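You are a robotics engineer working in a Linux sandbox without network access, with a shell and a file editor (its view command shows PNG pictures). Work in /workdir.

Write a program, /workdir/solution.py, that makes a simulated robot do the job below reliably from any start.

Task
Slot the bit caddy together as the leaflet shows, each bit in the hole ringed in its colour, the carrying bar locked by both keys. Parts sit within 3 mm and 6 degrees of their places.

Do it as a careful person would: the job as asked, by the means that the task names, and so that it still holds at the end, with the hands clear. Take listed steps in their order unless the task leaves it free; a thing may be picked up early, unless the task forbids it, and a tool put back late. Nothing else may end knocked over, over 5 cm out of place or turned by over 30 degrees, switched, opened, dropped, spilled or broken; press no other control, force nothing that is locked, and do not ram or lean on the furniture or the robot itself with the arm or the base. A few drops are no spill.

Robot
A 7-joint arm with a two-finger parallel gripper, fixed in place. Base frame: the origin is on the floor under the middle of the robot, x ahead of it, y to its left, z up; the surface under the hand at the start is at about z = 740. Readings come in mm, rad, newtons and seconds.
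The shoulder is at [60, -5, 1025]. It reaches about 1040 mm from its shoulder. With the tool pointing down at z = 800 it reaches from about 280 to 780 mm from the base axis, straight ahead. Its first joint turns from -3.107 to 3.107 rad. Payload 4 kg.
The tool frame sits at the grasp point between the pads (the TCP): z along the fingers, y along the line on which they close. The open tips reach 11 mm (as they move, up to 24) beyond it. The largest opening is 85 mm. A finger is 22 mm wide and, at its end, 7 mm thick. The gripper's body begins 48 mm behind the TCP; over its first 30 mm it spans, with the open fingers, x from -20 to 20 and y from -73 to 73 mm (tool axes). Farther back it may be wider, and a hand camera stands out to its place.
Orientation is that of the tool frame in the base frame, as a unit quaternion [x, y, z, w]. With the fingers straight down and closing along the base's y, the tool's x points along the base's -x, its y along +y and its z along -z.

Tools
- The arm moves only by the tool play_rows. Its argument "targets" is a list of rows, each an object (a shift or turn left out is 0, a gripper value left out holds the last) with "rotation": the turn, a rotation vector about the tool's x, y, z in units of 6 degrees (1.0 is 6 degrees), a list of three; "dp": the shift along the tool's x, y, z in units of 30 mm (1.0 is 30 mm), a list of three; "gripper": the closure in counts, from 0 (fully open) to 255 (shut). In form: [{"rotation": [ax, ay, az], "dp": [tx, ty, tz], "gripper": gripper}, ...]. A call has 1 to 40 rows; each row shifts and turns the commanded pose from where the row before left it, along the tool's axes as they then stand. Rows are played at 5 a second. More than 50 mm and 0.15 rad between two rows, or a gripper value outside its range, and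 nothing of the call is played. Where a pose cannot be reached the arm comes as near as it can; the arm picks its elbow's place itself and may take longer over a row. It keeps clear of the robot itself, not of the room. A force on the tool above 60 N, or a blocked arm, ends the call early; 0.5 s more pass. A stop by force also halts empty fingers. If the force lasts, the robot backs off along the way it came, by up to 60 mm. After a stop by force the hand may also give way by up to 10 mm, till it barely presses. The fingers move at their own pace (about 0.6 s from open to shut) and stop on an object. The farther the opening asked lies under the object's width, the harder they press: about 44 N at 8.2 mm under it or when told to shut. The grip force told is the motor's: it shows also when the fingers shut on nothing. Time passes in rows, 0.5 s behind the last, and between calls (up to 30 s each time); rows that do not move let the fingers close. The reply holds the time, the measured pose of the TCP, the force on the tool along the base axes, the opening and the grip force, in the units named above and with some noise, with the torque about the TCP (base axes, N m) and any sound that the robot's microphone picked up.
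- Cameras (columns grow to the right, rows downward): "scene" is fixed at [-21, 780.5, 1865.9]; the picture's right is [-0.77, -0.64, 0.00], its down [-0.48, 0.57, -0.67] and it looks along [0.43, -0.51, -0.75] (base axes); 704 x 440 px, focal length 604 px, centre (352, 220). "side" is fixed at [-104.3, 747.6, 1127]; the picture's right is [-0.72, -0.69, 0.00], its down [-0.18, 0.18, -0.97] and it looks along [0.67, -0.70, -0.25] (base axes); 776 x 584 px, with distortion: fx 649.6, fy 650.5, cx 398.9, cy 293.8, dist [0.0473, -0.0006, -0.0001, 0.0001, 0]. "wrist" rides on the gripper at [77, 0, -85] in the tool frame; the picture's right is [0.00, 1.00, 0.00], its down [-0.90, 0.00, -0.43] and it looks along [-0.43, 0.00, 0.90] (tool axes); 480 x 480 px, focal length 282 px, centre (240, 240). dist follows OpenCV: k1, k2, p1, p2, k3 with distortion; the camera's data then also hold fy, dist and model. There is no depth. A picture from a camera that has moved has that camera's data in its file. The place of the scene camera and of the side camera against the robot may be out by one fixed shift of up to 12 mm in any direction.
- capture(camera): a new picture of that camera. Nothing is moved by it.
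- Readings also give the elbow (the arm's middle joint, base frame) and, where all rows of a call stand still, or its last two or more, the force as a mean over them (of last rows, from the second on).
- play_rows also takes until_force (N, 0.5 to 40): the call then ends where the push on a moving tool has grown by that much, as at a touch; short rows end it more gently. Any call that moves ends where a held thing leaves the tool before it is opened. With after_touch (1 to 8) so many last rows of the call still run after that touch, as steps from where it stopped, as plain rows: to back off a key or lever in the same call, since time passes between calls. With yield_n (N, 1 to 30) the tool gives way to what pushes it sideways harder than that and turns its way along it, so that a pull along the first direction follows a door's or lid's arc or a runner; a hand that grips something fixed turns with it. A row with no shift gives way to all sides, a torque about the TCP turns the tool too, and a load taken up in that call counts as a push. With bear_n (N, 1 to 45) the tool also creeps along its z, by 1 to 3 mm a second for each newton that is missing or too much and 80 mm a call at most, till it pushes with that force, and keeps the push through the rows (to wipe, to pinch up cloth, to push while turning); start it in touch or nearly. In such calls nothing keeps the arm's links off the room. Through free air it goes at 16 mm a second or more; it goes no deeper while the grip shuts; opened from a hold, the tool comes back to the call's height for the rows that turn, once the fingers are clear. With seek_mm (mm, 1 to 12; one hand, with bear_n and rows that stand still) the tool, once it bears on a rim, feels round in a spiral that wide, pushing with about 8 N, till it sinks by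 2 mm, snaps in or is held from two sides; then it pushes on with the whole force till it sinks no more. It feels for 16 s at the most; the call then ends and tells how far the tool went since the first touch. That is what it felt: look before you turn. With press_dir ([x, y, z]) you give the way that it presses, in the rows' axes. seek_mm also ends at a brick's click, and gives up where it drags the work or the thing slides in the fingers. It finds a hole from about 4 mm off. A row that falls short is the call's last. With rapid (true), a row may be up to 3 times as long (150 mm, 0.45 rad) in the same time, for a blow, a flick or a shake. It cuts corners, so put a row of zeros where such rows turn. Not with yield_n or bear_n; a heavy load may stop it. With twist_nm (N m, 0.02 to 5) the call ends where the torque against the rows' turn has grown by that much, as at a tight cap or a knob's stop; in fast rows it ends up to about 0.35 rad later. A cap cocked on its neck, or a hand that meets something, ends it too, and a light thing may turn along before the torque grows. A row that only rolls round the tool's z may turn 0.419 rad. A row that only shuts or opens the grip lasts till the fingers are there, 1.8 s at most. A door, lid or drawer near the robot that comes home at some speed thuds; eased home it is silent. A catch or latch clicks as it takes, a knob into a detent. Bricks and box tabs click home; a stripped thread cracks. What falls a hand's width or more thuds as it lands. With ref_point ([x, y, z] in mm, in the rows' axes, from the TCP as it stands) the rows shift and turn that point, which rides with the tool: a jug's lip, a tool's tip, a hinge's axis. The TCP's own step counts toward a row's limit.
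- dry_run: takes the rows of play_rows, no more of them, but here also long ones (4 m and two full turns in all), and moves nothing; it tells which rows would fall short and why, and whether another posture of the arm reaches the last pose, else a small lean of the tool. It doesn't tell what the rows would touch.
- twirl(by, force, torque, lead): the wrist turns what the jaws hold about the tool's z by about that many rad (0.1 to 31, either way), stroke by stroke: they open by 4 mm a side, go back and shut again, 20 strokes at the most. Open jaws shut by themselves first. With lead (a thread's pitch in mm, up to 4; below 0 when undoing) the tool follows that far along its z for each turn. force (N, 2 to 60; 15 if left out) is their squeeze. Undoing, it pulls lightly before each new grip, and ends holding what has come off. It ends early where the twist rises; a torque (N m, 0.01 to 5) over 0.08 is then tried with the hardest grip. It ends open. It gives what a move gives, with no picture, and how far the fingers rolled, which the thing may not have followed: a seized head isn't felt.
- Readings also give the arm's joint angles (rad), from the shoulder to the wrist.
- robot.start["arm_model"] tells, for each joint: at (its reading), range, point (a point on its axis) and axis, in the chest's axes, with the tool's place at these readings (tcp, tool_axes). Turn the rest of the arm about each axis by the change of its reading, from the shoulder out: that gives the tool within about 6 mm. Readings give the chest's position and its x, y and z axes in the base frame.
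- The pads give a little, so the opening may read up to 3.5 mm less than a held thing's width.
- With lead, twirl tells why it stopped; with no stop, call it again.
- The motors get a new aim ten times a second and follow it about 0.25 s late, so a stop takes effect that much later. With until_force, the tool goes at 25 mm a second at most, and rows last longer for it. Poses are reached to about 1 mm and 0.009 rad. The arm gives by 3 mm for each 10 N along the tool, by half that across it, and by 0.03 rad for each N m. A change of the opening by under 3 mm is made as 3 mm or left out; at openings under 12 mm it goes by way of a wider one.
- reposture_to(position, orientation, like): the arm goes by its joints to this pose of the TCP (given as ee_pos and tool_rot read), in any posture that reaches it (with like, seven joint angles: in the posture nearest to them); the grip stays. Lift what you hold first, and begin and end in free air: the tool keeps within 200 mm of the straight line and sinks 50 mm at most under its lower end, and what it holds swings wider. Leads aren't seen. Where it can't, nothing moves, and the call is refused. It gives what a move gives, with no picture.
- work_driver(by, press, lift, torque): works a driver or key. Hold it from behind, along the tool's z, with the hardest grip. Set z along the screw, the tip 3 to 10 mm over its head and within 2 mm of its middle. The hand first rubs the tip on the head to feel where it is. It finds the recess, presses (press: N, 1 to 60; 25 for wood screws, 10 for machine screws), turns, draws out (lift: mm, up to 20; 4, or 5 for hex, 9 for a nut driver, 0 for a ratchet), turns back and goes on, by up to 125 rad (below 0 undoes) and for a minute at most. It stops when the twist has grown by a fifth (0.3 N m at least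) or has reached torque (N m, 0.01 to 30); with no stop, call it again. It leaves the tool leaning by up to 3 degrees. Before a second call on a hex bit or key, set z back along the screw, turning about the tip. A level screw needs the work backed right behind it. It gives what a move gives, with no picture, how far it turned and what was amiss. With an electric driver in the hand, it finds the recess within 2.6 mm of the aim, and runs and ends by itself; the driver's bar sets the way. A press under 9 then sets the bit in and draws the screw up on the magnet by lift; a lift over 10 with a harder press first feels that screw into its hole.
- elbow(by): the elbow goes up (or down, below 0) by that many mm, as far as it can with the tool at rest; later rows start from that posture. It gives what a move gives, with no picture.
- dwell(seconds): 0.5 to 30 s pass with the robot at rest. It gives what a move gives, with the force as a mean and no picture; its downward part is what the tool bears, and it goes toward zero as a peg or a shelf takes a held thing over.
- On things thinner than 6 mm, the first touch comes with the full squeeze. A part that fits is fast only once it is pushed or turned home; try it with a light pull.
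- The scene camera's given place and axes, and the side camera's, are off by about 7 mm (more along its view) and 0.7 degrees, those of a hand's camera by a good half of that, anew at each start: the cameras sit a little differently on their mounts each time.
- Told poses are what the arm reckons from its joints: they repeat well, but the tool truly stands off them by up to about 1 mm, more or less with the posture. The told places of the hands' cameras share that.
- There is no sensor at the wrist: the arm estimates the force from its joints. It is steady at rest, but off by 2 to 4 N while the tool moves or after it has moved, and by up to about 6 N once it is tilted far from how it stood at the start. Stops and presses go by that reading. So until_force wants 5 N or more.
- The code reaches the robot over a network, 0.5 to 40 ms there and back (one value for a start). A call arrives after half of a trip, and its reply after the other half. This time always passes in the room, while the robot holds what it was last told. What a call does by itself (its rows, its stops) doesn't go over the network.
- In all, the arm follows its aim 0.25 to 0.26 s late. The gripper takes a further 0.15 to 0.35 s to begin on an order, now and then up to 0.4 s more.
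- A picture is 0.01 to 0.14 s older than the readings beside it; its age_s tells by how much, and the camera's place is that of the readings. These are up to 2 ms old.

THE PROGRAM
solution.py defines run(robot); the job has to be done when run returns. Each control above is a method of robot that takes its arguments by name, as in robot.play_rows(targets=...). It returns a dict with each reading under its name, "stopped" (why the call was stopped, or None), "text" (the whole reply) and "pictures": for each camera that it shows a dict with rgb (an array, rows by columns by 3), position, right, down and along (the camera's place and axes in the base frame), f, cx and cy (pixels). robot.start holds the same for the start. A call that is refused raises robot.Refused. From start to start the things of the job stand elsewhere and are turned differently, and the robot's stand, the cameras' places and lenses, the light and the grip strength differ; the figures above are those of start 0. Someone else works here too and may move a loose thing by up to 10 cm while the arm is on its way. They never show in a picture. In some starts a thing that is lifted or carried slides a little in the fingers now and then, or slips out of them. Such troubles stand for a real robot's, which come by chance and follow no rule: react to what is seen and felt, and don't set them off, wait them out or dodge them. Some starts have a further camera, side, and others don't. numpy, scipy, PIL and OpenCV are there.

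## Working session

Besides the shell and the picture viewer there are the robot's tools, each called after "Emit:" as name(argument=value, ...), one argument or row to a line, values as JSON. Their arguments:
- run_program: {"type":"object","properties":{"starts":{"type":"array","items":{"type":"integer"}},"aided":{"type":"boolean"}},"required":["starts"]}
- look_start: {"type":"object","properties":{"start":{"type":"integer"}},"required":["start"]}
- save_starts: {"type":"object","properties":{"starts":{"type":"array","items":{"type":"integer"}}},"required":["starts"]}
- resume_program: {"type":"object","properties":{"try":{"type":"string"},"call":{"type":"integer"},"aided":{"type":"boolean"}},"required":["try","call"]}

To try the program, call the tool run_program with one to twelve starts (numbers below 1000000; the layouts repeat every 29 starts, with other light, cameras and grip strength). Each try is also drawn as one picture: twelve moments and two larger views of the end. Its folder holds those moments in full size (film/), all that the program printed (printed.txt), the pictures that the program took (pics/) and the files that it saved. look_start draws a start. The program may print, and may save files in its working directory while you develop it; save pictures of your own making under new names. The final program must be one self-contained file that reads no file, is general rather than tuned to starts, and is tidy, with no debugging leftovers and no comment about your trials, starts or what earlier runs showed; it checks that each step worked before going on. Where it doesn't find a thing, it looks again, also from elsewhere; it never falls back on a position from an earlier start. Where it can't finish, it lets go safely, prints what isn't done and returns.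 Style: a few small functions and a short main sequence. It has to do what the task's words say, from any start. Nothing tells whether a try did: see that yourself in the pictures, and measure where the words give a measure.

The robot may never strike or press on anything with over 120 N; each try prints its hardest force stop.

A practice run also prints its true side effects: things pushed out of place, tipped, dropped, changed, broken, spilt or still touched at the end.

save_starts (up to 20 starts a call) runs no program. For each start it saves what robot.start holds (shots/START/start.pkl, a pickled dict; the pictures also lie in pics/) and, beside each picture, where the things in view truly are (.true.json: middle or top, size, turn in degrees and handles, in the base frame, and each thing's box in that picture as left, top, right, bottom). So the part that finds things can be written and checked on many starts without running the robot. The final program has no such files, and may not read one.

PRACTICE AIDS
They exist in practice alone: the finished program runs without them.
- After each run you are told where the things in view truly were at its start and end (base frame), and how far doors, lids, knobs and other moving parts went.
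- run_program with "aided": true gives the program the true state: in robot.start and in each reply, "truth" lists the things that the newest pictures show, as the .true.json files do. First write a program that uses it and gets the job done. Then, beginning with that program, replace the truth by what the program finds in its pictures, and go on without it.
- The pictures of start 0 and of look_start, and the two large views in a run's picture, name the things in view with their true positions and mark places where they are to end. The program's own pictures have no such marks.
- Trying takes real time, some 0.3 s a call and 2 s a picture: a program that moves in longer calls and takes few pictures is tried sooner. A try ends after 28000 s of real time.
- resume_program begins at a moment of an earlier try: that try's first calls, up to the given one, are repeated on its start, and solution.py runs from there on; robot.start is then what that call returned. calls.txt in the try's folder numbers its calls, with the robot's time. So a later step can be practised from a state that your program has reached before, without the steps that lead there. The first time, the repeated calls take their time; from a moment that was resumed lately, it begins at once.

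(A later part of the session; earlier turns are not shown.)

```bash
cd /workdir; wc -l src/*.py; cat src/00_geometry.py src/10_kit.py
```

```text
  163 src/00_geometry.py
  120 src/10_kit.py
   81 src/15_parts.py
  343 src/20_view.py
  128 src/30_arm.py
  100 src/35_plan.py
  472 src/40_job.py
 1407 total
"""Slots the bit caddy together as the leaflet shows.

Poses are 4x4 matrices in the base plate's frame (mm): origin in the middle of its top,
u (x) across it towards the leaflet, v (y) along it towards the green and white rings, z up.
"""
from collections import Counter, namedtuple
from functools import cached_property, lru_cache
from heapq import heappop, heappush
from itertools import count, product

import cv2
import numpy as np
from numpy.linalg import inv, norm
from scipy.ndimage import map_coordinates
from scipy.spatial import ConvexHull
from scipy.spatial.transform import Rotation


class Trouble(Exception):
    """A step did not work."""


# ---------------------------------------------------------------- geometry

UP = np.array([0., 0., 1.])


def pose(shift=(0, 0, 0), turn=(0, 0, 0)):
    """A pose from a shift and a rotation vector in degrees."""
    T = np.eye(4)
    T[:3, :3] = cv2.Rodrigues(np.radians(np.array(turn, float)))[0]
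    T[:3, 3] = shift
    return T


def poses(shifts, turns):
    T = np.tile(np.eye(4), (len(turns), 1, 1))
    T[:, :3, :3], T[:, :3, 3] = Rotation.from_rotvec(turns, degrees=True).as_matrix(), shifts
    return T


def at(u=0, v=0, z=0, yaw=0):
    return pose((u, v, z), (0, 0, yaw))


def moved(T, shift):
    return pose(shift) @ T


def backed(hand, distance):
    return hand @ pose(-distance * UP)


def apply(T, points):
    """Points carried by a pose, or by each of a stack of poses."""
    return points @ np.swapaxes(T[..., :3, :3], -1, -2) + (T[:3, 3] if T.ndim == 2 else T[:, None, :3, 3])


def turn_of(T):
    return Rotation.from_matrix(T[:3, :3]).as_rotvec(degrees=True)


def unit(a):
    return a / np.maximum(norm(a, axis=-1, keepdims=True), 1e-9)


def swing(a, b):
    """The shortest turn that takes direction a to direction b."""
    return unit(np.cross(a, b)) * np.degrees(np.arccos(np.clip(b @ a, -1, 1)))[..., None]


def upright(T):
    return T @ pose(turn=swing(UP, T[2, :3]))


def hand_at(place, heading=0, lean=0):
    """The hand with its camera towards the heading, leaning so that the camera is uppermost."""
    return at(*place, heading) @ pose(turn=(0, -lean, 0)) @ np.diag([1., -1., -1., 1.])


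def box(x, y, z):
    return np.array(list(product(x, y, z)), float)


def ring(radius, z=0, centre=(0, 0), n=12):
    a = np.arange(n) * 2 * np.pi / n
    return np.c_[centre[0] + radius * np.cos(a), centre[1] + radius * np.sin(a), z + 0 * a]


def rectangle(half_x, half_y, z=0, centre=(0, 0)):
    return box((-half_x, half_x), (-half_y, half_y), (z,))[[0, 1, 3, 2]] + (*centre, 0)


def rod(radius, z0, z1):
    return np.vstack([ring(radius, z0), ring(radius, z1)])


def loop(corners):
    """The sides of a polygon, as pairs of points."""
    return list(zip(corners, np.roll(corners, -1, axis=0)))


def along(lines, step):
    """Points spread over some lines, and the line's direction at each."""
    points, ways = [np.zeros((0, 3))], [np.zeros((0, 3))]
    for a, b in lines:
        n = max(1, round(norm(b - a) / step))
        points.append(a + np.outer((np.arange(n) + .5) / n, b - a))
        ways.append(np.tile(unit(b - a), (n, 1)))
    return np.vstack(points), np.vstack(ways)


class Shape:
    """Convex solids, which hide and collide, and the edges that show in a picture."""

    def __init__(self, solids, lines=(), step=4):
        self.corners = np.vstack(solids)
        self.middle = self.corners.mean(0)
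        self.planes, struts = [], []
        for solid in solids:
            hull = ConvexHull(solid)
            self.planes.append(np.unique(hull.equations.round(4), axis=0))
            struts += {tuple(sorted(map(tuple, side))) for face in solid[hull.simplices] for side in loop(face)}
        points = np.vstack([self.corners, along(np.array(struts), 7)[0]])
        self.skin = points[np.unique((points / 5).round(), axis=0, return_index=True)[1]]
        self.lines = along(lines, step)

    def edges(self, eye):
        return self.lines

    def distance(self, points):
        return np.min([(points @ p[:, :3].T + p[:, 3]).max(-1) for p in self.planes], axis=0)

    def hides(self, points, eye, margin):
        hidden = np.zeros(len(points), bool)
        lens = 1 - 30 / norm(eye - points, axis=1)
        for p in self.planes:
            outside = points @ p[:, :3].T + p[:, 3] - margin
            rate = (eye - points) @ p[:, :3].T + 1e-9
            enter = np.where(rate < 0, -outside / rate, 0).max(1)
            leave = np.where(rate > 0, -outside / rate, 1).min(1)
            hidden |= np.maximum(enter, 0) < np.minimum(leave, lens)
        return hidden


class Thing:
    def __init__(self, name, shape, place=None):
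        self.name, self.shape, self.pose = name, shape, place

    @property
    def middle(self):
        return apply(self.pose, self.shape.middle)

    @property
    def stands(self):
        return self.pose[2, 2] > .995

    def distance(self, points):
        return self.shape.distance(apply(inv(self.pose), points))

    def hides(self, points, eye, margin):
        back = inv(self.pose)
        return self.shape.hides(apply(back, points), apply(back, eye), margin)


# ---------------------------------------------------------------- the kit and the hand

MAT, TABLE, MAT_SIZE = -24, -36, np.array([158, 460])
WINDOW = 91     # the height of the bar's underside in the gables
SHANK = 4       # the radius of a bit's shank
CONE, HEAD, CROWN, BIT_LENGTH = 66, 73, 80, 87      # heights over its foot; the crown is the head's middle
# In the leaflet's order: head radius, ring on the plate, paint.
BITS = {
    'black': (17.5, (28, -84), (.26, .27, .30)),
    'purple': (15, (28, -28), (.54, .38, .81)),
    'blue': (13, (28, 28), (.28, .45, .85)),
    'green': (11, (28, 84), (.23, .53, .35)),
    'red': (10, (-28, -84), (.72, .31, .33)),
    'orange': (9, (-28, -28), (.97, .55, .33)),
    'yellow': (7.5, (-28, 28), (.92, .80, .33)),
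    'white': (6, (-28, 84), (.88, .93, 1.02)),
}
RING_RADIUS = 16.8
# Like the paints, against the colour of the plate.
BACKDROPS = {'mat': (.415, .51, .51), 'shaded mat': (.22, .27, .27), 'bench': (.79, .68, .54),
             'block': (.88, .72, .48), 'dark wood': (.62, .46, .39), 'plate': (1, 1, 1)}


def notch(x, z, bottom):
    """A notch's outline at x, in an edge at height z that is walked with the board on the left."""
    side = 1 if bottom > z else -1
    lip = z + 1.5 * side
    return [(x - 6.25 * side, z), (x - 4.75 * side, lip), (x - 4.75 * side, bottom),
            (x + 4.75 * side, bottom), (x + 4.75 * side, lip), (x + 6.25 * side, z)]


def board(half, solids, holes=(), step=3):
    """A 9 mm board from the right half of its outline (x, z), walked from the bottom up."""
    half = [p for p in half if p[0] > 0]
    outline = half + [(-x, z) for x, z in reversed(half)]
    lines = []
    for corners in (outline, *holes):
        front, back = (np.array([(x, y, z) for x, z in corners], float) for y in (-4.5, 4.5))
        lines += loop(front) + loop(back) + [(a, b) for a, b in zip(front, back)]
    return Shape([np.array([(s * x, y, z) for x, z in solid for s in (-1, 1) for y in (-4.5, 4.5)])
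                  for solid in solids], lines, step)


TENON = [(30, 0), (30, 20)]
NECK = [(39, 60), (25, 134), (14, 148)]
GABLE = board(TENON + [(75, 20), (75, 60)] + notch(56, 60, 40) + NECK, [TENON, [(75, 20), (75, 60)], NECK],
              [[(-10.4, 110.5), (10.4, 110.5), (10.4, 129.5), (-10.4, 129.5)]])
TENONED_RAIL = board(TENON + [(106.5, 20), (106.5, 60)] + notch(56, 60, 40) + notch(0, 60, 40),
                     [TENON, [(106.5, 20), (106.5, 60)]])
SIDE_RAIL = board(notch(112, 0, 20) + [(135, 0), (135, 40)] + notch(56, 40, 20) + notch(0, 40, 20),
                  [[(135, 0), (135, 40)]])
DIVIDER = board(notch(0, 0, 20) + notch(56, 0, 20) + [(75, 0), (75, 40)], [[(75, 0), (75, 40)]])
KEY_STEM, KEY_HEAD = [(4, 0), (4, 28.5)], [(13, 28.5), (13, 40.5), (10, 43.5)]
KEY = board(KEY_STEM + KEY_HEAD, [KEY_STEM, KEY_HEAD], step=2)
BAR = Shape([box((-145, 145), (-10, 10), (0, 18))],
            loop(rectangle(145, 10, 18)) + loop(rectangle(145, 10, 0))
            + [side for x in (-122, 122) for side in loop(rectangle(5, 4.35, 18, (x, 0)))])
PLATE = Shape([box((-75, 75), (-135, 135), (MAT, 0))],
              [side for name, bit in BITS.items() if name != 'white'
               for side in loop(ring(RING_RADIUS, 0, bit[1], 32))]
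              + loop(rectangle(75, 135)) + loop(rectangle(4.75, 30.25))
              + [side for v in (-112, 112) for side in loop(rectangle(30.25, 4.75, 0, (0, v)))], 6)
BLOCK_HOLES = box((-35, 35), (-93, -31, 31, 93), (0,))
BLOCK = Shape([box((-55, 55), (-120, 120), (0, 24))],
              loop(rectangle(55, 120, 24)) + [side for hole in BLOCK_HOLES for side in loop(ring(4.6, 24, hole, 16))], 6)
BENCH = Shape([box((-185, 330), (-800, 500), (-80, TABLE)),
               box((-160, 158), (-460, 460), (-80, MAT)),
               box((330, 400), (-800, 500), (-80, 800)),
               np.array([(u, v, z) for u, z in ((165, TABLE), (270, 255), (330, 255), (330, TABLE))
                         for v in (-212, 212)], float),
               box((-91, 91), (-148, 148), (MAT, -12))])
KEY_HOLDER = Shape([box((-17, 17), (-54, 54), (0, 16))])


class BitShape(Shape):
    """A boring bit along z, its foot at the origin: shank, cone and head."""

    def __init__(self, radius):
        self.radius, self.neck = radius, .45 * radius + 2.5
        self.pieces = [(SHANK, 0, SHANK, CONE), (SHANK + .5, CONE, self.neck, HEAD),
                       (radius, HEAD, radius, BIT_LENGTH)]
        self.head = np.vstack([ring(.7 * radius, z, n=6) for z in (HEAD + 3, BIT_LENGTH - 3)])
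        self.foot = np.vstack([ring(2, z, n=4) for z in (1.5, 5)])
        super().__init__([np.vstack([ring(r0, z0), ring(r1, z1)]) for r0, z0, r1, z1 in self.pieces])

    def edges(self, eye):
        lines = loop(ring(SHANK, 0, n=16)) + loop(ring(self.radius, HEAD, n=32))
        lines += loop(ring(self.radius, BIT_LENGTH, n=32))
        for r0, z0, r1, z1 in self.pieces:
            spread = np.arccos(min(r0 / (norm(eye[:2]) + 1e-9), 1))
            for a in np.arctan2(eye[1], eye[0]) + np.array([-spread, spread]):
                lines.append([np.array([r * np.cos(a), r * np.sin(a), z]) for r, z in ((r0, z0), (r1, z1))])
        return along(lines, 2.5)


@lru_cache(None)
def hand_shape(opening):
    """The gripper with its linkage at this opening, its cameras and the wrist, in the tool's frame."""
    def link(half_x, *joints, pad=6):
        return np.array([(x, y + dy, z + dz) for x in (-half_x, half_x) for y, z in joints
                         for dy, dz, _ in ring(pad, n=6)])
    face = opening / 2
    angle = np.arccos((face - 5.7) / 57.5)
    inner = np.array([face + 7.5, -77.5 + 57.5 * np.sin(angle)])
    outer, tip = inner + (18, -6.5), inner[1] + 44.5
    knuckle = (30.6, -83.5) + 31.7 * np.array([np.cos(angle - .99), np.sin(angle - .99)])
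    finger = [np.vstack([box((-11, 11), (face, face + 7), (tip,)),
                         box((-11, 11), (face, face + 12), (tip - 8, tip - 38))]),
              link(13.5, inner, outer), link(13.5, outer, knuckle + (6, -10)),
              link(13.5, knuckle, (30.6, -83.5)), link(19.5, inner, (13.2, -77.5))]
    palm = np.vstack([box((-18, 18), (-20, 20), (-64,)), box((-28, 28), (-43, 43), (-88, -104))])
    return Shape(finger + [f * (1, -1, 1) for f in finger]
                 + [palm, rod(40, -260, -102), rod(50, -350, -260), box((64, 102), (-14, 14), (-118, -86)),
                    box((-62, -35), (-16, 16), (-122, -84)), box((30, 70), (-47, 47), (-168, -142))])


def reach_of_tips(opening):
    return hand_shape(opening).corners[:, 2].max()
```

```bash
cd /workdir; cat src/15_parts.py src/20_view.py
```

```text
# ---------------------------------------------------------------- the parts, their grips and their seats

# The hand's pose in the part's frame, its opening before it shuts, the width held, how awkward it is,
# and the shifts (mm) and turns (degrees) of the part to expect: towards the camera, across the pads, upwards.
Grip = namedtuple('Grip', 'hand opening width cost play')
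FIRM, SLIM = (.5, .4, 1.2, .1, .3, .2), (.6, .5, 1.2, 1, 1.5, .3)
SIDEWAYS, BALANCED = (1.2, .8, 1.2, 1.5, 7, 1.5), (.6, .5, 1.2, .3, 3, .3)
# A part's pose, the way it goes in, how far before that pose it meets an opening, how awkward it is,
# how far before the opening it is aimed, and the swerve with which it passes the gables on its way there.
Seat = namedtuple('Seat', 'pose way depth cost lead swerve', defaults=(-UP, 20, 0, 20, at()))


class Part(Thing):
    """A part with its grips and seats, the turns about z that leave it alike, and how far off it may be seen."""

    def __init__(self, name, shape, grips, seats, spins=(0, 180), doubt=(1, 1, .4, .1, .1, .9)):
        super().__init__(name, shape)
        self.grips, self.seats, self.spins, self.doubt = grips, seats, spins, np.array(doubt)
        self.lost, self.home, self.laid = True, False, 0
        self.failures = Counter()


def grip_at(place, width, heading, lean, cost, play=FIRM):
    """A grip from above with the lowest corner of the fingertips at this place."""
    hand = backed(hand_at(place, heading, lean), reach_of_tips(round(width)))
    return Grip(moved(hand, 11 * abs(hand[2, 0]) * UP), width + 12, width, cost, play)


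def board_part(name, shape, height, goal, swerve=at()):
    grips = [grip_at((x, 0, height + higher), 9, 0, lean, abs(x) / 20 + abs(lean - 5) / 12 + higher / 4)
             for x in ((0,) if shape is GABLE else (0, -14, -21, -28, 14, 21, 28))
             for lean in range(-30, 41, 10) for higher in (0, 6)]
    return Part(name, shape, grips, [Seat(goal, swerve=swerve)])


def bit_part(name):
    radius, place = BITS[name][:2]
    grips = [Grip(backed(hand_at((0, 0, 80), 0, lean), reach_of_tips(round(2 * radius)) - beyond),
                  2 * radius + 12, 2 * radius, abs(lean) / 10 + (18 - beyond) / 5, SLIM)
             for lean in range(-30, 41, 10) for beyond in (18, 8)]
    return Part(name, BitShape(radius), grips, [Seat(at(*place, -20))], range(0, 360, 15), (1, 1, 1, 1, 1, 0))


def side_grips(bit):
    """Grips on a bit that does not stand: across its head or shank, or on the rim of its head's two faces."""
    radius, grips = bit.shape.radius, []
    for height, width, cost in ((80, 2 * radius, 0), (86, 2 * radius, 4), (52, 8, 2), (38, 8, 2.5), (20, 8, 4)):
        for lean, side, beyond in product(range(45, 136, 15), (1, -1), (10, 6, 3.5, 1, -1.5)):
            sin, cos = np.sin(np.radians(lean)), np.cos(np.radians(lean))
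            if beyond * sin + 11 * abs(cos) > 3.3:
                hand = hand_at((0, 0, height - 8 * cos * (beyond < 3)), 0, side * lean)
                grips.append(Grip(backed(hand, reach_of_tips(round(width)) - beyond), width + 8, width,
                                  cost + abs(lean - 60) / 30 + (10 - beyond) ** 2 / 20, SIDEWAYS))
    for heading, offset in product((90, -90), (0, 5, -5)):
        hand = hand_at((0, offset, bit.shape.neck + .6 + reach_of_tips(14)), heading)
        grips.append(Grip(pose(80 * UP, (0, 90, 0)) @ hand, 22, 14, 7, SIDEWAYS))
    return grips + [grip._replace(opening=grip.width + 4, cost=grip.cost + 8) for grip in grips]


def bar_grips(x):
    """Grips across the bar with the fingers leaning towards its +x end, which the camera then sees between them."""
    return [grip_at((x, 0, -6), 20, 180, lean, abs(lean + 27) / 4, BALANCED) for lean in (-15, -25, -30)]


def key_seat(side):
    return Seat(at(0, 122 * side, WINDOW - 11), -UP, 28.5, 0, 10, at(0, 4 * side))


def kit_parts():
    """The loose parts in the leaflet's order."""
    parts = [board_part('gable', GABLE, 100, at(0, v, -20)) for v in (-112, 112)]
    parts += [board_part('tenoned rail', TENONED_RAIL, 28, at(0, 0, -20, 90), at(yaw=25))]
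    parts += [board_part('side rail', SIDE_RAIL, 17, at(u, 0, 0, 90)) for u in (-56, 56)]
    parts += [board_part('divider', DIVIDER, 17, at(0, v, 0)) for v in (-56, 0, 56)]
    parts += [bit_part(name) for name in BITS]
    seats = [Seat(at(0, -112 * side, WINDOW, 90), np.array([0., side, 0]), 149.5, 2 - 2 * side) for side in (1, -1)]
    parts += [Part('bar', BAR, bar_grips(-20), seats, doubt=(1, 1, .5, .1, 2, .5))]
    grips = [grip_at((0, 8, 23), 26, 90, lean, abs(lean) / 5, SLIM) for lean in (0, -15, -30)]
    return parts + [Part('key', KEY, grips, [key_seat(side)]) for side in (1, -1)]


# ---------------------------------------------------------------- pictures

VEIL = 10.      # added to all colours, to calm the grain in the dark
EDGE = .03      # the change of tone in one pixel that makes half an edge
MIX = np.array([[1.5, 0, .3], [-1.5, -1, .3], [0, 1, .3]])


def tones_of(rgb):
    """Red against green, blue against green, and brightness, as logarithms."""
    return np.log(rgb) @ MIX


class View:
    """A picture of the wrist camera, with the pose and opening of the hand and the tones of the white plate."""

    def __init__(self, picture, hand, opening, white):
        self.rgb, self.white, self.maps = picture['rgb'], white, {}
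        self.focal, self.middle = picture['f'], np.array([picture['cx'], picture['cy']]) - .5
        left, _, right = np.linalg.svd(np.array([picture[k] for k in ('right', 'down', 'along')]).T)
        self.told = pose(picture['position'])
        self.told[:3, :3] = left @ right
        self.camera = self.told
        self.hand = Thing('hand', hand_shape(round(opening)), hand)

    @property
    def eye(self):
        return self.camera[:3, 3]

    def pixels(self, points):
        q = (points - self.eye) @ self.camera[:3, :3]
        return q[..., :2] / np.maximum(q[..., 2:], 1) * self.focal + self.middle

    def colours(self, pixels):
        return np.stack([map_coordinates(self.rgb[..., c], [pixels[..., 1], pixels[..., 0]], float, 1, 'nearest')
                         for c in range(3)], -1) + VEIL

    def tones(self):
        return cv2.GaussianBlur(tones_of(self.rgb + VEIL).astype('f4'), (0, 0), .8)

    def paint(self, *names):
        """For each pixel, from 0 to 255, how surely it shows one of these paints or backdrops."""
        if names not in self.maps:
            tones, odds = self.tones() - self.white.astype('f4'), {}
            for name, paint in ({name: bit[2] for name, bit in BITS.items()} | BACKDROPS).items():
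                tone = tones_of(np.array(paint)).astype('f4')
                width = np.array([.1 + .22 * norm(tone[:2])] * 2 + [.4], 'f4')
                odds[name] = np.exp(-.5 * (tones - tone) ** 2 @ width ** -2)
            share = sum(odds[name] for name in names) / (sum(odds.values()) + .02)
            self.maps[names] = (255 * share * self.clear).astype('u1')
        return self.maps[names]

    def shows(self, points, others=(), owner=None):
        seen = (abs(self.pixels(points) - self.middle) < self.middle - 8).all(-1)
        for other in (self.hand, *others):
            if other is not owner:
                seen &= ~other.hides(points, self.eye, 1 if other is self.hand else -.3)
        return seen

    def visible(self, thing, others=()):
        """The visible edge points of a thing and the edges' directions, in its own frame."""
        eye = apply(inv(thing.pose), self.eye)
        points, ways = thing.shape.edges(eye)
        seen = ~thing.shape.hides(points, eye, -.3) & self.shows(apply(thing.pose, points), others, thing)
        return points[seen], ways[seen]

    def outline(self, thing, others=()):
        """The visible edge points of a thing, in its own frame, and their normals in the picture."""
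        points, ways = self.visible(thing, others)
        step = self.pixels(apply(thing.pose, points + .1 * ways)) - self.pixels(apply(thing.pose, points))
        return points, unit(step[:, ::-1] * (1, -1))

    @cached_property
    def clear(self):
        """Where the hand is not in the picture."""
        cells = np.moveaxis(np.mgrid[2:480:4, 2:480:4][::-1], 0, -1).reshape(-1, 2)
        far = apply(self.camera, 300 * np.c_[(cells - self.middle) / self.focal, np.ones(len(cells))])
        return np.kron(self.shows(far).reshape(120, 120), np.ones((4, 4), 'u1'))

    def sample(self, image, pixels, *layer):
        x, y = np.moveaxis(pixels.round().astype(int).clip(0, 479), -1, 0)
        return image[(*layer, y, x)]

    @cached_property
    def ridges(self):
        """For eight directions, thin lines from 0 to 255 where the colour changes that way."""
        tones = self.tones()
        dx, dy = (cv2.Sobel(tones, -1, *d, scale=1 / 8) for d in ((1, 0), (0, 1)))
        layers = []
        for a in np.arange(8) * np.pi / 8:
            across = norm(dx * np.cos(a) + dy * np.sin(a), axis=-1)
            strength = (across - 1.2 * norm(dy * np.cos(a) - dx * np.sin(a), axis=-1)).clip(0)
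            step = np.rint([np.sin(a), np.cos(a)]).astype(int)
            peak = (across >= np.roll(across, step, (0, 1))) & (across >= np.roll(across, -step, (0, 1)))
            layers.append((255 * peak * strength ** 2 / (strength ** 2 + EDGE ** 2)).astype('u1'))
        return layers

    def edginess(self, points, ways, blur):
        """How much edge the picture has, within blur pixels, at these points and in these directions."""
        if blur not in self.maps:
            self.maps[blur] = np.array([cv2.GaussianBlur(cv2.dilate(layer, np.ones((int(2 * blur) | 1,) * 2)),
                                                         (0, 0), .7 * blur) for layer in self.ridges]) * self.clear
        pixels = self.pixels(points)
        step = self.pixels(points + ways) - pixels
        layers = np.rint(np.arctan2(-step[..., 0], step[..., 1]) * 8 / np.pi).astype(int) % 8
        return self.sample(self.maps[blur], pixels, layers) / 255

    def match(self, pixels, normals, reach):
        """The best edge within reach along each normal, and whether there is one."""
        offsets = np.arange(-reach - .75, reach + .76, .25)
        profile = self.colours(pixels[:, None] + offsets[:, None] * normals[:, None])
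        profile = profile / profile.mean(1, keepdims=True) @ MIX
        slope, offsets = norm(profile[:, 4:] - profile[:, :-4], axis=-1), offsets[2:-2]
        peak = np.pad((slope[:, 1:-1] >= slope[:, 2:]) & (slope[:, 1:-1] >= slope[:, :-2]), ((0, 0), (1, 1)))
        merit = peak * slope ** 2 / (slope ** 2 + 4 * EDGE ** 2) * np.exp(-.5 * (offsets / reach) ** 2)
        best = merit.argmax(1)
        top = slope[np.arange(len(best)), best]
        weight = (slope - .7 * top[:, None]).clip(0, .3 * top[:, None]) * (abs(offsets - offsets[best, None]) < 1.1)
        offset = weight @ offsets / (weight.sum(1) + 1e-9)
        return pixels + offset[:, None] * normals, (merit.max(1, initial=0) > 0) & (top > .8 * EDGE)


def adjust(views, thing, others, put, spread, reaches, guess=0):
    """Fits a thing's edges to the pictures; put(x) sets the poses from the unknowns x, which
    have this spread around zero. Returns the share of the edge points that lie on an edge."""
    spread = np.array(spread, float)
    x = np.zeros(len(spread)) + guess
    for reach in reaches:
        put(x * spread)
        marks = []
        for view in views:
            points, normals = view.outline(thing, others)
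            marks.append((view, points, normals, *view.match(view.pixels(apply(thing.pose, points)), normals, reach)))
        strong = np.concatenate([mark[-1] for mark in marks])

        def misses(x):
            put(x * spread)
            return np.concatenate([((view.pixels(apply(thing.pose, points)) - found) * normals).sum(1)
                                   for view, points, normals, found, _ in marks])

        miss = misses(x)
        slopes = np.array([(misses(x + 1e-3 * e) - miss) / 1e-3 for e in np.eye(len(x))]).T
        step = np.zeros(len(x))
        for scale in np.geomspace(reach, .2 * reach, 6):
            weight = strong / (1 + ((miss + slopes @ step) / scale) ** 2) / (.5 * reach) ** 2
            step = np.linalg.solve((slopes.T * weight) @ slopes + np.eye(len(x)), -(slopes.T * weight) @ miss - x)
        x = x + step
    return np.sum(strong & (abs(misses(x)) < .8)) / max(len(strong), 20)


def tint(views, thing, others, places):
    """For each of some poses near a bit's own, how well its head has its paint and its foot is no dark hole."""
    if thing.name not in BITS:
        return np.ones(len(places))
    paint, dark = [np.full((len(places), 1), .4)], [np.zeros((len(places), 1))]
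    for view in views:
        head, foot = (view.pixels(apply(places, points[view.shows(apply(thing.pose, points), others, thing)]))
                      for points in (thing.shape.head, thing.shape.foot))
        paint.append(view.sample(view.paint(thing.name), head) / 255)
        dark.append((view.white[2] - 1 - tones_of(view.sample(view.rgb, foot) + VEIL)[..., 2]).clip(0, .3))
    return (.4 + 1.5 * np.hstack(paint).mean(1).clip(0, .4)) * (1 - np.hstack(dark).mean(1))


def likeness(views, thing, others, places, blur):
    """For each of some poses near a thing's own, the share of its edges that the pictures show."""
    total, count = np.zeros(len(places)), 0
    for view in views:
        points, ways = view.visible(thing, others)
        thin = slice(None, None, 1 + len(points) // 150)
        a, b = apply(places, points[thin]), apply(places, (points + ways)[thin])
        total += view.edginess(a, b - a, blur).sum(1)
        count += a.shape[1]
    return total / max(count, 20)


def fit(views, thing, others, spread, frame=None):
    """Refines a thing's pose; spread holds the shifts (mm) and turns (degrees) to expect in the frame,
    which is its own middle if left out. Returns the share of its edges that the pictures show."""
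    frame = thing.pose @ pose(thing.shape.middle) if frame is None else frame
    back, spread, random = inv(frame) @ thing.pose, np.array(spread, float), np.random.default_rng(0)
    crowd = random.normal(size=(500, 6))
    for blur in (2.5, 2.5, 1.2, 1.2, 1.2):
        places = frame @ poses(*np.hsplit(crowd * spread, 2)) @ back
        merit = likeness(views, thing, others, places, blur) * tint(views, thing, others, places)
        merit -= .003 * (crowd ** 2 @ (spread > 0))
        elite = crowd[np.argsort(-merit)[:15]]
        crowd = np.vstack([elite, elite[random.integers(15, size=400)]
                           + .6 * (elite.std(0) + .03) * random.normal(size=(400, 6))])

    def put(x):
        thing.pose = frame @ pose(x[:3], x[3:]) @ back
    support = adjust(views, thing, others, put, spread, (2, 1.5, 1.5), elite[0])
    return support * tint(views, thing, others, thing.pose[None])[0]


def pooled(views, images, points):
    """The mean of one image for each view at some points, if two or more views show them."""
    total = number = 0
    for view, image in zip(views, images):
        pixels = view.pixels(points)
        total, number = total + view.sample(image * view.clear, pixels), number + view.sample(view.clear, pixels)
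    return total / (number + 1.) * (number > 1)


def peaks(points, score, spacing, n):
    """The indices of the n best points that lie apart."""
    score, best = score.copy(), []
    while len(best) < n and score.max(initial=0) > 0:
        best.append(score.argmax())
        score[norm(points - points[best[-1]], axis=1) < spacing] = 0
    return best


def best_fit(views, thing, others, guesses, spread, enough=np.inf, judge=float):
    """Fits a thing from each guess (weight, pose) and keeps the best; returns its weighted support."""
    found = [(0, thing.pose)]
    for weight, thing.pose in guesses:
        found.append((weight * judge(fit(views, thing, others, spread)), thing.pose))
        if found[-1][0] > enough:
            break
    support, thing.pose = max(found, key=lambda f: f[0])
    return support


def wood_guesses(views, thing, others, foot):
    """Likely poses (score, pose) of a wooden thing with its foot at some height, by the edges and colour of its top."""
    brim = min(thing.shape.corners[:, 2].max(), 60)
    grid = np.moveaxis(np.mgrid[-170:171:2, -480:481:2], 0, -1)
    plane = np.dstack([grid, np.full(grid.shape[:2], foot + brim)])
    woods = ['dark wood'] if thing.shape in (BAR, KEY) else ['plate', 'bench', 'block', 'dark wood', 'white']
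    colour = cv2.dilate(pooled(views, [view.paint(*woods) for view in views], plane) / 255, np.ones((5, 5)))
    for other in others:
        if other.shape not in (BENCH, KEY_HOLDER):
            colour *= other.distance(plane * (1, 1, 0) + np.clip(other.middle[2], foot + 8, foot + brim) * UP) > 4
    weight = colour.clip(0, .4) / (sum(view.sample(view.clear, view.pixels(plane)) for view in views) + 1.5)
    maps = [(weight * sum(view.edginess(plane, at(yaw=k * 22.5)[:3, 0], 1.2) for view in views)).astype('f4')
            for k in range(8)]
    points, ways = (a[thing.shape.lines[0][:, 2] == brim] for a in thing.shape.lines)
    scores = []
    for yaw in range(0, 180, 2):
        cells = np.rint(apply(at(yaw=yaw), points)[:, :2] / 2).astype(int)
        layers = np.rint((np.degrees(np.arctan2(ways[:, 1], ways[:, 0])) + yaw) / 22.5).astype(int) % 8
        scores.append(sum(np.roll(maps[k], -cell, (0, 1)) for k, cell in zip(layers, cells)).ravel())
    places, score, yaws = grid.reshape(-1, 2), np.max(scores, 0), 2 * np.argmax(scores, 0)
    return [(score[i], at(*places[i], foot, yaws[i])) for i in peaks(places, score, 7, 50)]


def spot_wood(views, thing, others, feet):
    """Looks all over the mat for a wooden thing that stands with its foot at one of some heights,
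    or is where it was."""
    def promise(guess):
        weight, thing.pose = guess
        return weight * likeness(views, thing, others, thing.pose[None], 1.2)[0]

    known = [] if thing.pose is None else [(1, thing.pose)]
    guesses = sorted((guess for foot in feet for guess in wood_guesses(views, thing, others, foot)),
                     key=lambda guess: -guess[0])[:50 + 5 * len(feet)]
    guesses = sorted((((score / guesses[0][0]) ** .3, place) for score, place in guesses), key=promise)
    return best_fit(views, thing, others, guesses[-4:] + known, (1.5, 1.5, 2 if len(feet) > 1 else .4, 0, 0, .7))


def streak(views, head, ways):
    """For each direction from a bit's foot to its head, how well a shank there stands out from both its sides."""
    spine = head - np.arange(18, 77, 4)[:, None] * ways[:, None]
    total = number = 0
    for view in views:
        side = unit(np.cross(ways[:, None], view.eye - spine))
        left, *inner, right = (tones_of(view.colours(view.pixels(spine + s * side))) for s in (-7, -2, 0, 2, 7))
        contrast = np.minimum(*(norm(np.mean(inner, 0) - beside, axis=-1) for beside in (left, right)))
        seen = view.sample(view.clear, view.pixels(spine))
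        total, number = total + (seen * contrast ** 2 / (contrast ** 2 + .15 ** 2)).sum(1), number + seen.sum(1)
    return total / (number + 5.)


def shank_ways(views, head, others):
    """Directions from a bit's foot to its head that show a shank, at rest or on end, best first."""
    n = np.arange(8000) + .5
    up, around = 1 - 2 * n / len(n), n * np.pi * (3 - 5 ** .5)
    ways = np.c_[np.sqrt(1 - up ** 2) * np.cos(around), np.sqrt(1 - up ** 2) * np.sin(around), up]
    spine = head - np.arange(16, 77, 4)[:, None] * ways[:, None]
    gap = np.min([other.distance(spine) for other in others], axis=0).min(1) - SHANK
    ways = ways[(gap > -4.5) & ((gap < 5) | (up < -.995))]
    return list(ways[peaks(ways, streak(views, head, ways), .25, 3)])


def spot_bit(views, bit, others, points, holes=()):
    """Looks for a bit that has its head at one of the points, stands in one of the holes or is where it was."""
    blobs = []
    for view in views:
        size = bit.shape.radius * view.focal / norm(view.eye - points[::37], axis=1).min()
        share = view.paint(bit.name).astype('f4') / 255
        blobs.append(cv2.GaussianBlur(share, (0, 0), .4 * size) - cv2.GaussianBlur(share, (0, 0), 2 * size))

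    def judge(support):
        """Weighs a fit by its edges, its paint, its shank, its share in plain sight and the room it has."""
        head, axis = apply(bit.pose, CROWN * UP), bit.pose[:3, 2]
        edges = support * likeness(views, bit, others, bit.pose[None], 1.2)[0]
        paint = tint(views, bit, others, bit.pose[None])[0] ** .5
        if any(norm(bit.pose[:3, 3] - hole) < 5 for hole in holes) and axis[2] > .97:
            return 1.3 * paint * edges ** .5
        shown, whole = (sum(len(view.visible(bit, hiding)[0]) for view in views) for hiding in (others, ()))
        gap = min(other.distance(head - np.outer(range(0, 75, 4), axis)).min() for other in others)
        return (paint * (edges * streak(views, head, axis[None])[0]) ** (1 / 3)
                * (.4 + .6 * shown / (whole + 1)) * np.clip(1 + gap / 8, 0, 1))

    guesses = [pose(hole) for hole in holes if pooled(views, blobs, hole + CROWN * UP) > .02]
    guesses += [] if bit.pose is None else [bit.pose]
    paint = np.concatenate([pooled(views, blobs, some) for some in np.array_split(points, 30)])
    points, paint = points[paint > .04], paint[paint > .04]
    paint *= np.min([other.distance(points) for other in others], axis=0) > .6 * bit.shape.radius
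    for i in peaks(points, paint, 40, 3):
        guesses += [pose(points[i], swing(UP, way)) @ pose(-CROWN * UP)
                    for way in [UP] * bool(points[i, 2] > 30) + shank_ways(views, points[i], others)]
    return best_fit(views, bit, others, [(1, guess) for guess in guesses], (2, 2, 2, 2.5, 2.5, 0), .85, judge)


def spot_plate(picture, height):
    """The likeness of the best match to the plate's rings in any camera's picture, and its base pose."""
    cell = 4.
    x, y = np.meshgrid(np.arange(-200, 1000, cell), np.arange(-900, 900, cell))
    axes = np.array([picture[k] for k in ('right', 'down', 'along')]).T
    q = (np.dstack([x, y, 0 * x + height]) - picture['position']) @ axes
    pixels = (q[..., :2] / np.maximum(q[..., 2:], 1) * picture['f'] + (picture['cx'], picture['cy'])).astype('f4')
    top = cv2.remap(picture['rgb'], pixels[..., 0], pixels[..., 1], cv2.INTER_LINEAR).astype('f4')
    top = np.log(cv2.GaussianBlur(top, (0, 0), .8) + 8)
    a, b = np.meshgrid(*[np.arange(-30, 31) * cell] * 2)
    best = (-1, None)
    for yaw in range(0, 360, 5):
        patch = apply(at(yaw=-yaw), np.dstack([a, b, 0 * a]))[..., :2]
        inside = (abs(patch) < (62, 104)).all(-1).astype('f4')
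        pattern = np.zeros(a.shape + (3,), 'f4')
        for _, centre, paint in BITS.values():
            pattern[norm(patch - centre, axis=-1) < RING_RADIUS] = np.log(paint)
        pattern = (pattern - pattern[inside > 0].mean(0)) * inside[..., None]
        overlap = sum(cv2.filter2D(top[..., c], -1, pattern[..., c]) for c in range(3)) / norm(pattern)
        scatter = (cv2.filter2D((top ** 2).sum(-1), -1, inside)
                   - (cv2.filter2D(top, -1, inside) ** 2).sum(-1) / inside.sum())
        score = overlap / np.sqrt(scatter.clip(0) + 20)
        i = np.unravel_index(score.argmax(), score.shape)
        if score[i] > best[0]:
            best = (score[i], at(x[i], y[i], height, yaw))
    return best
```

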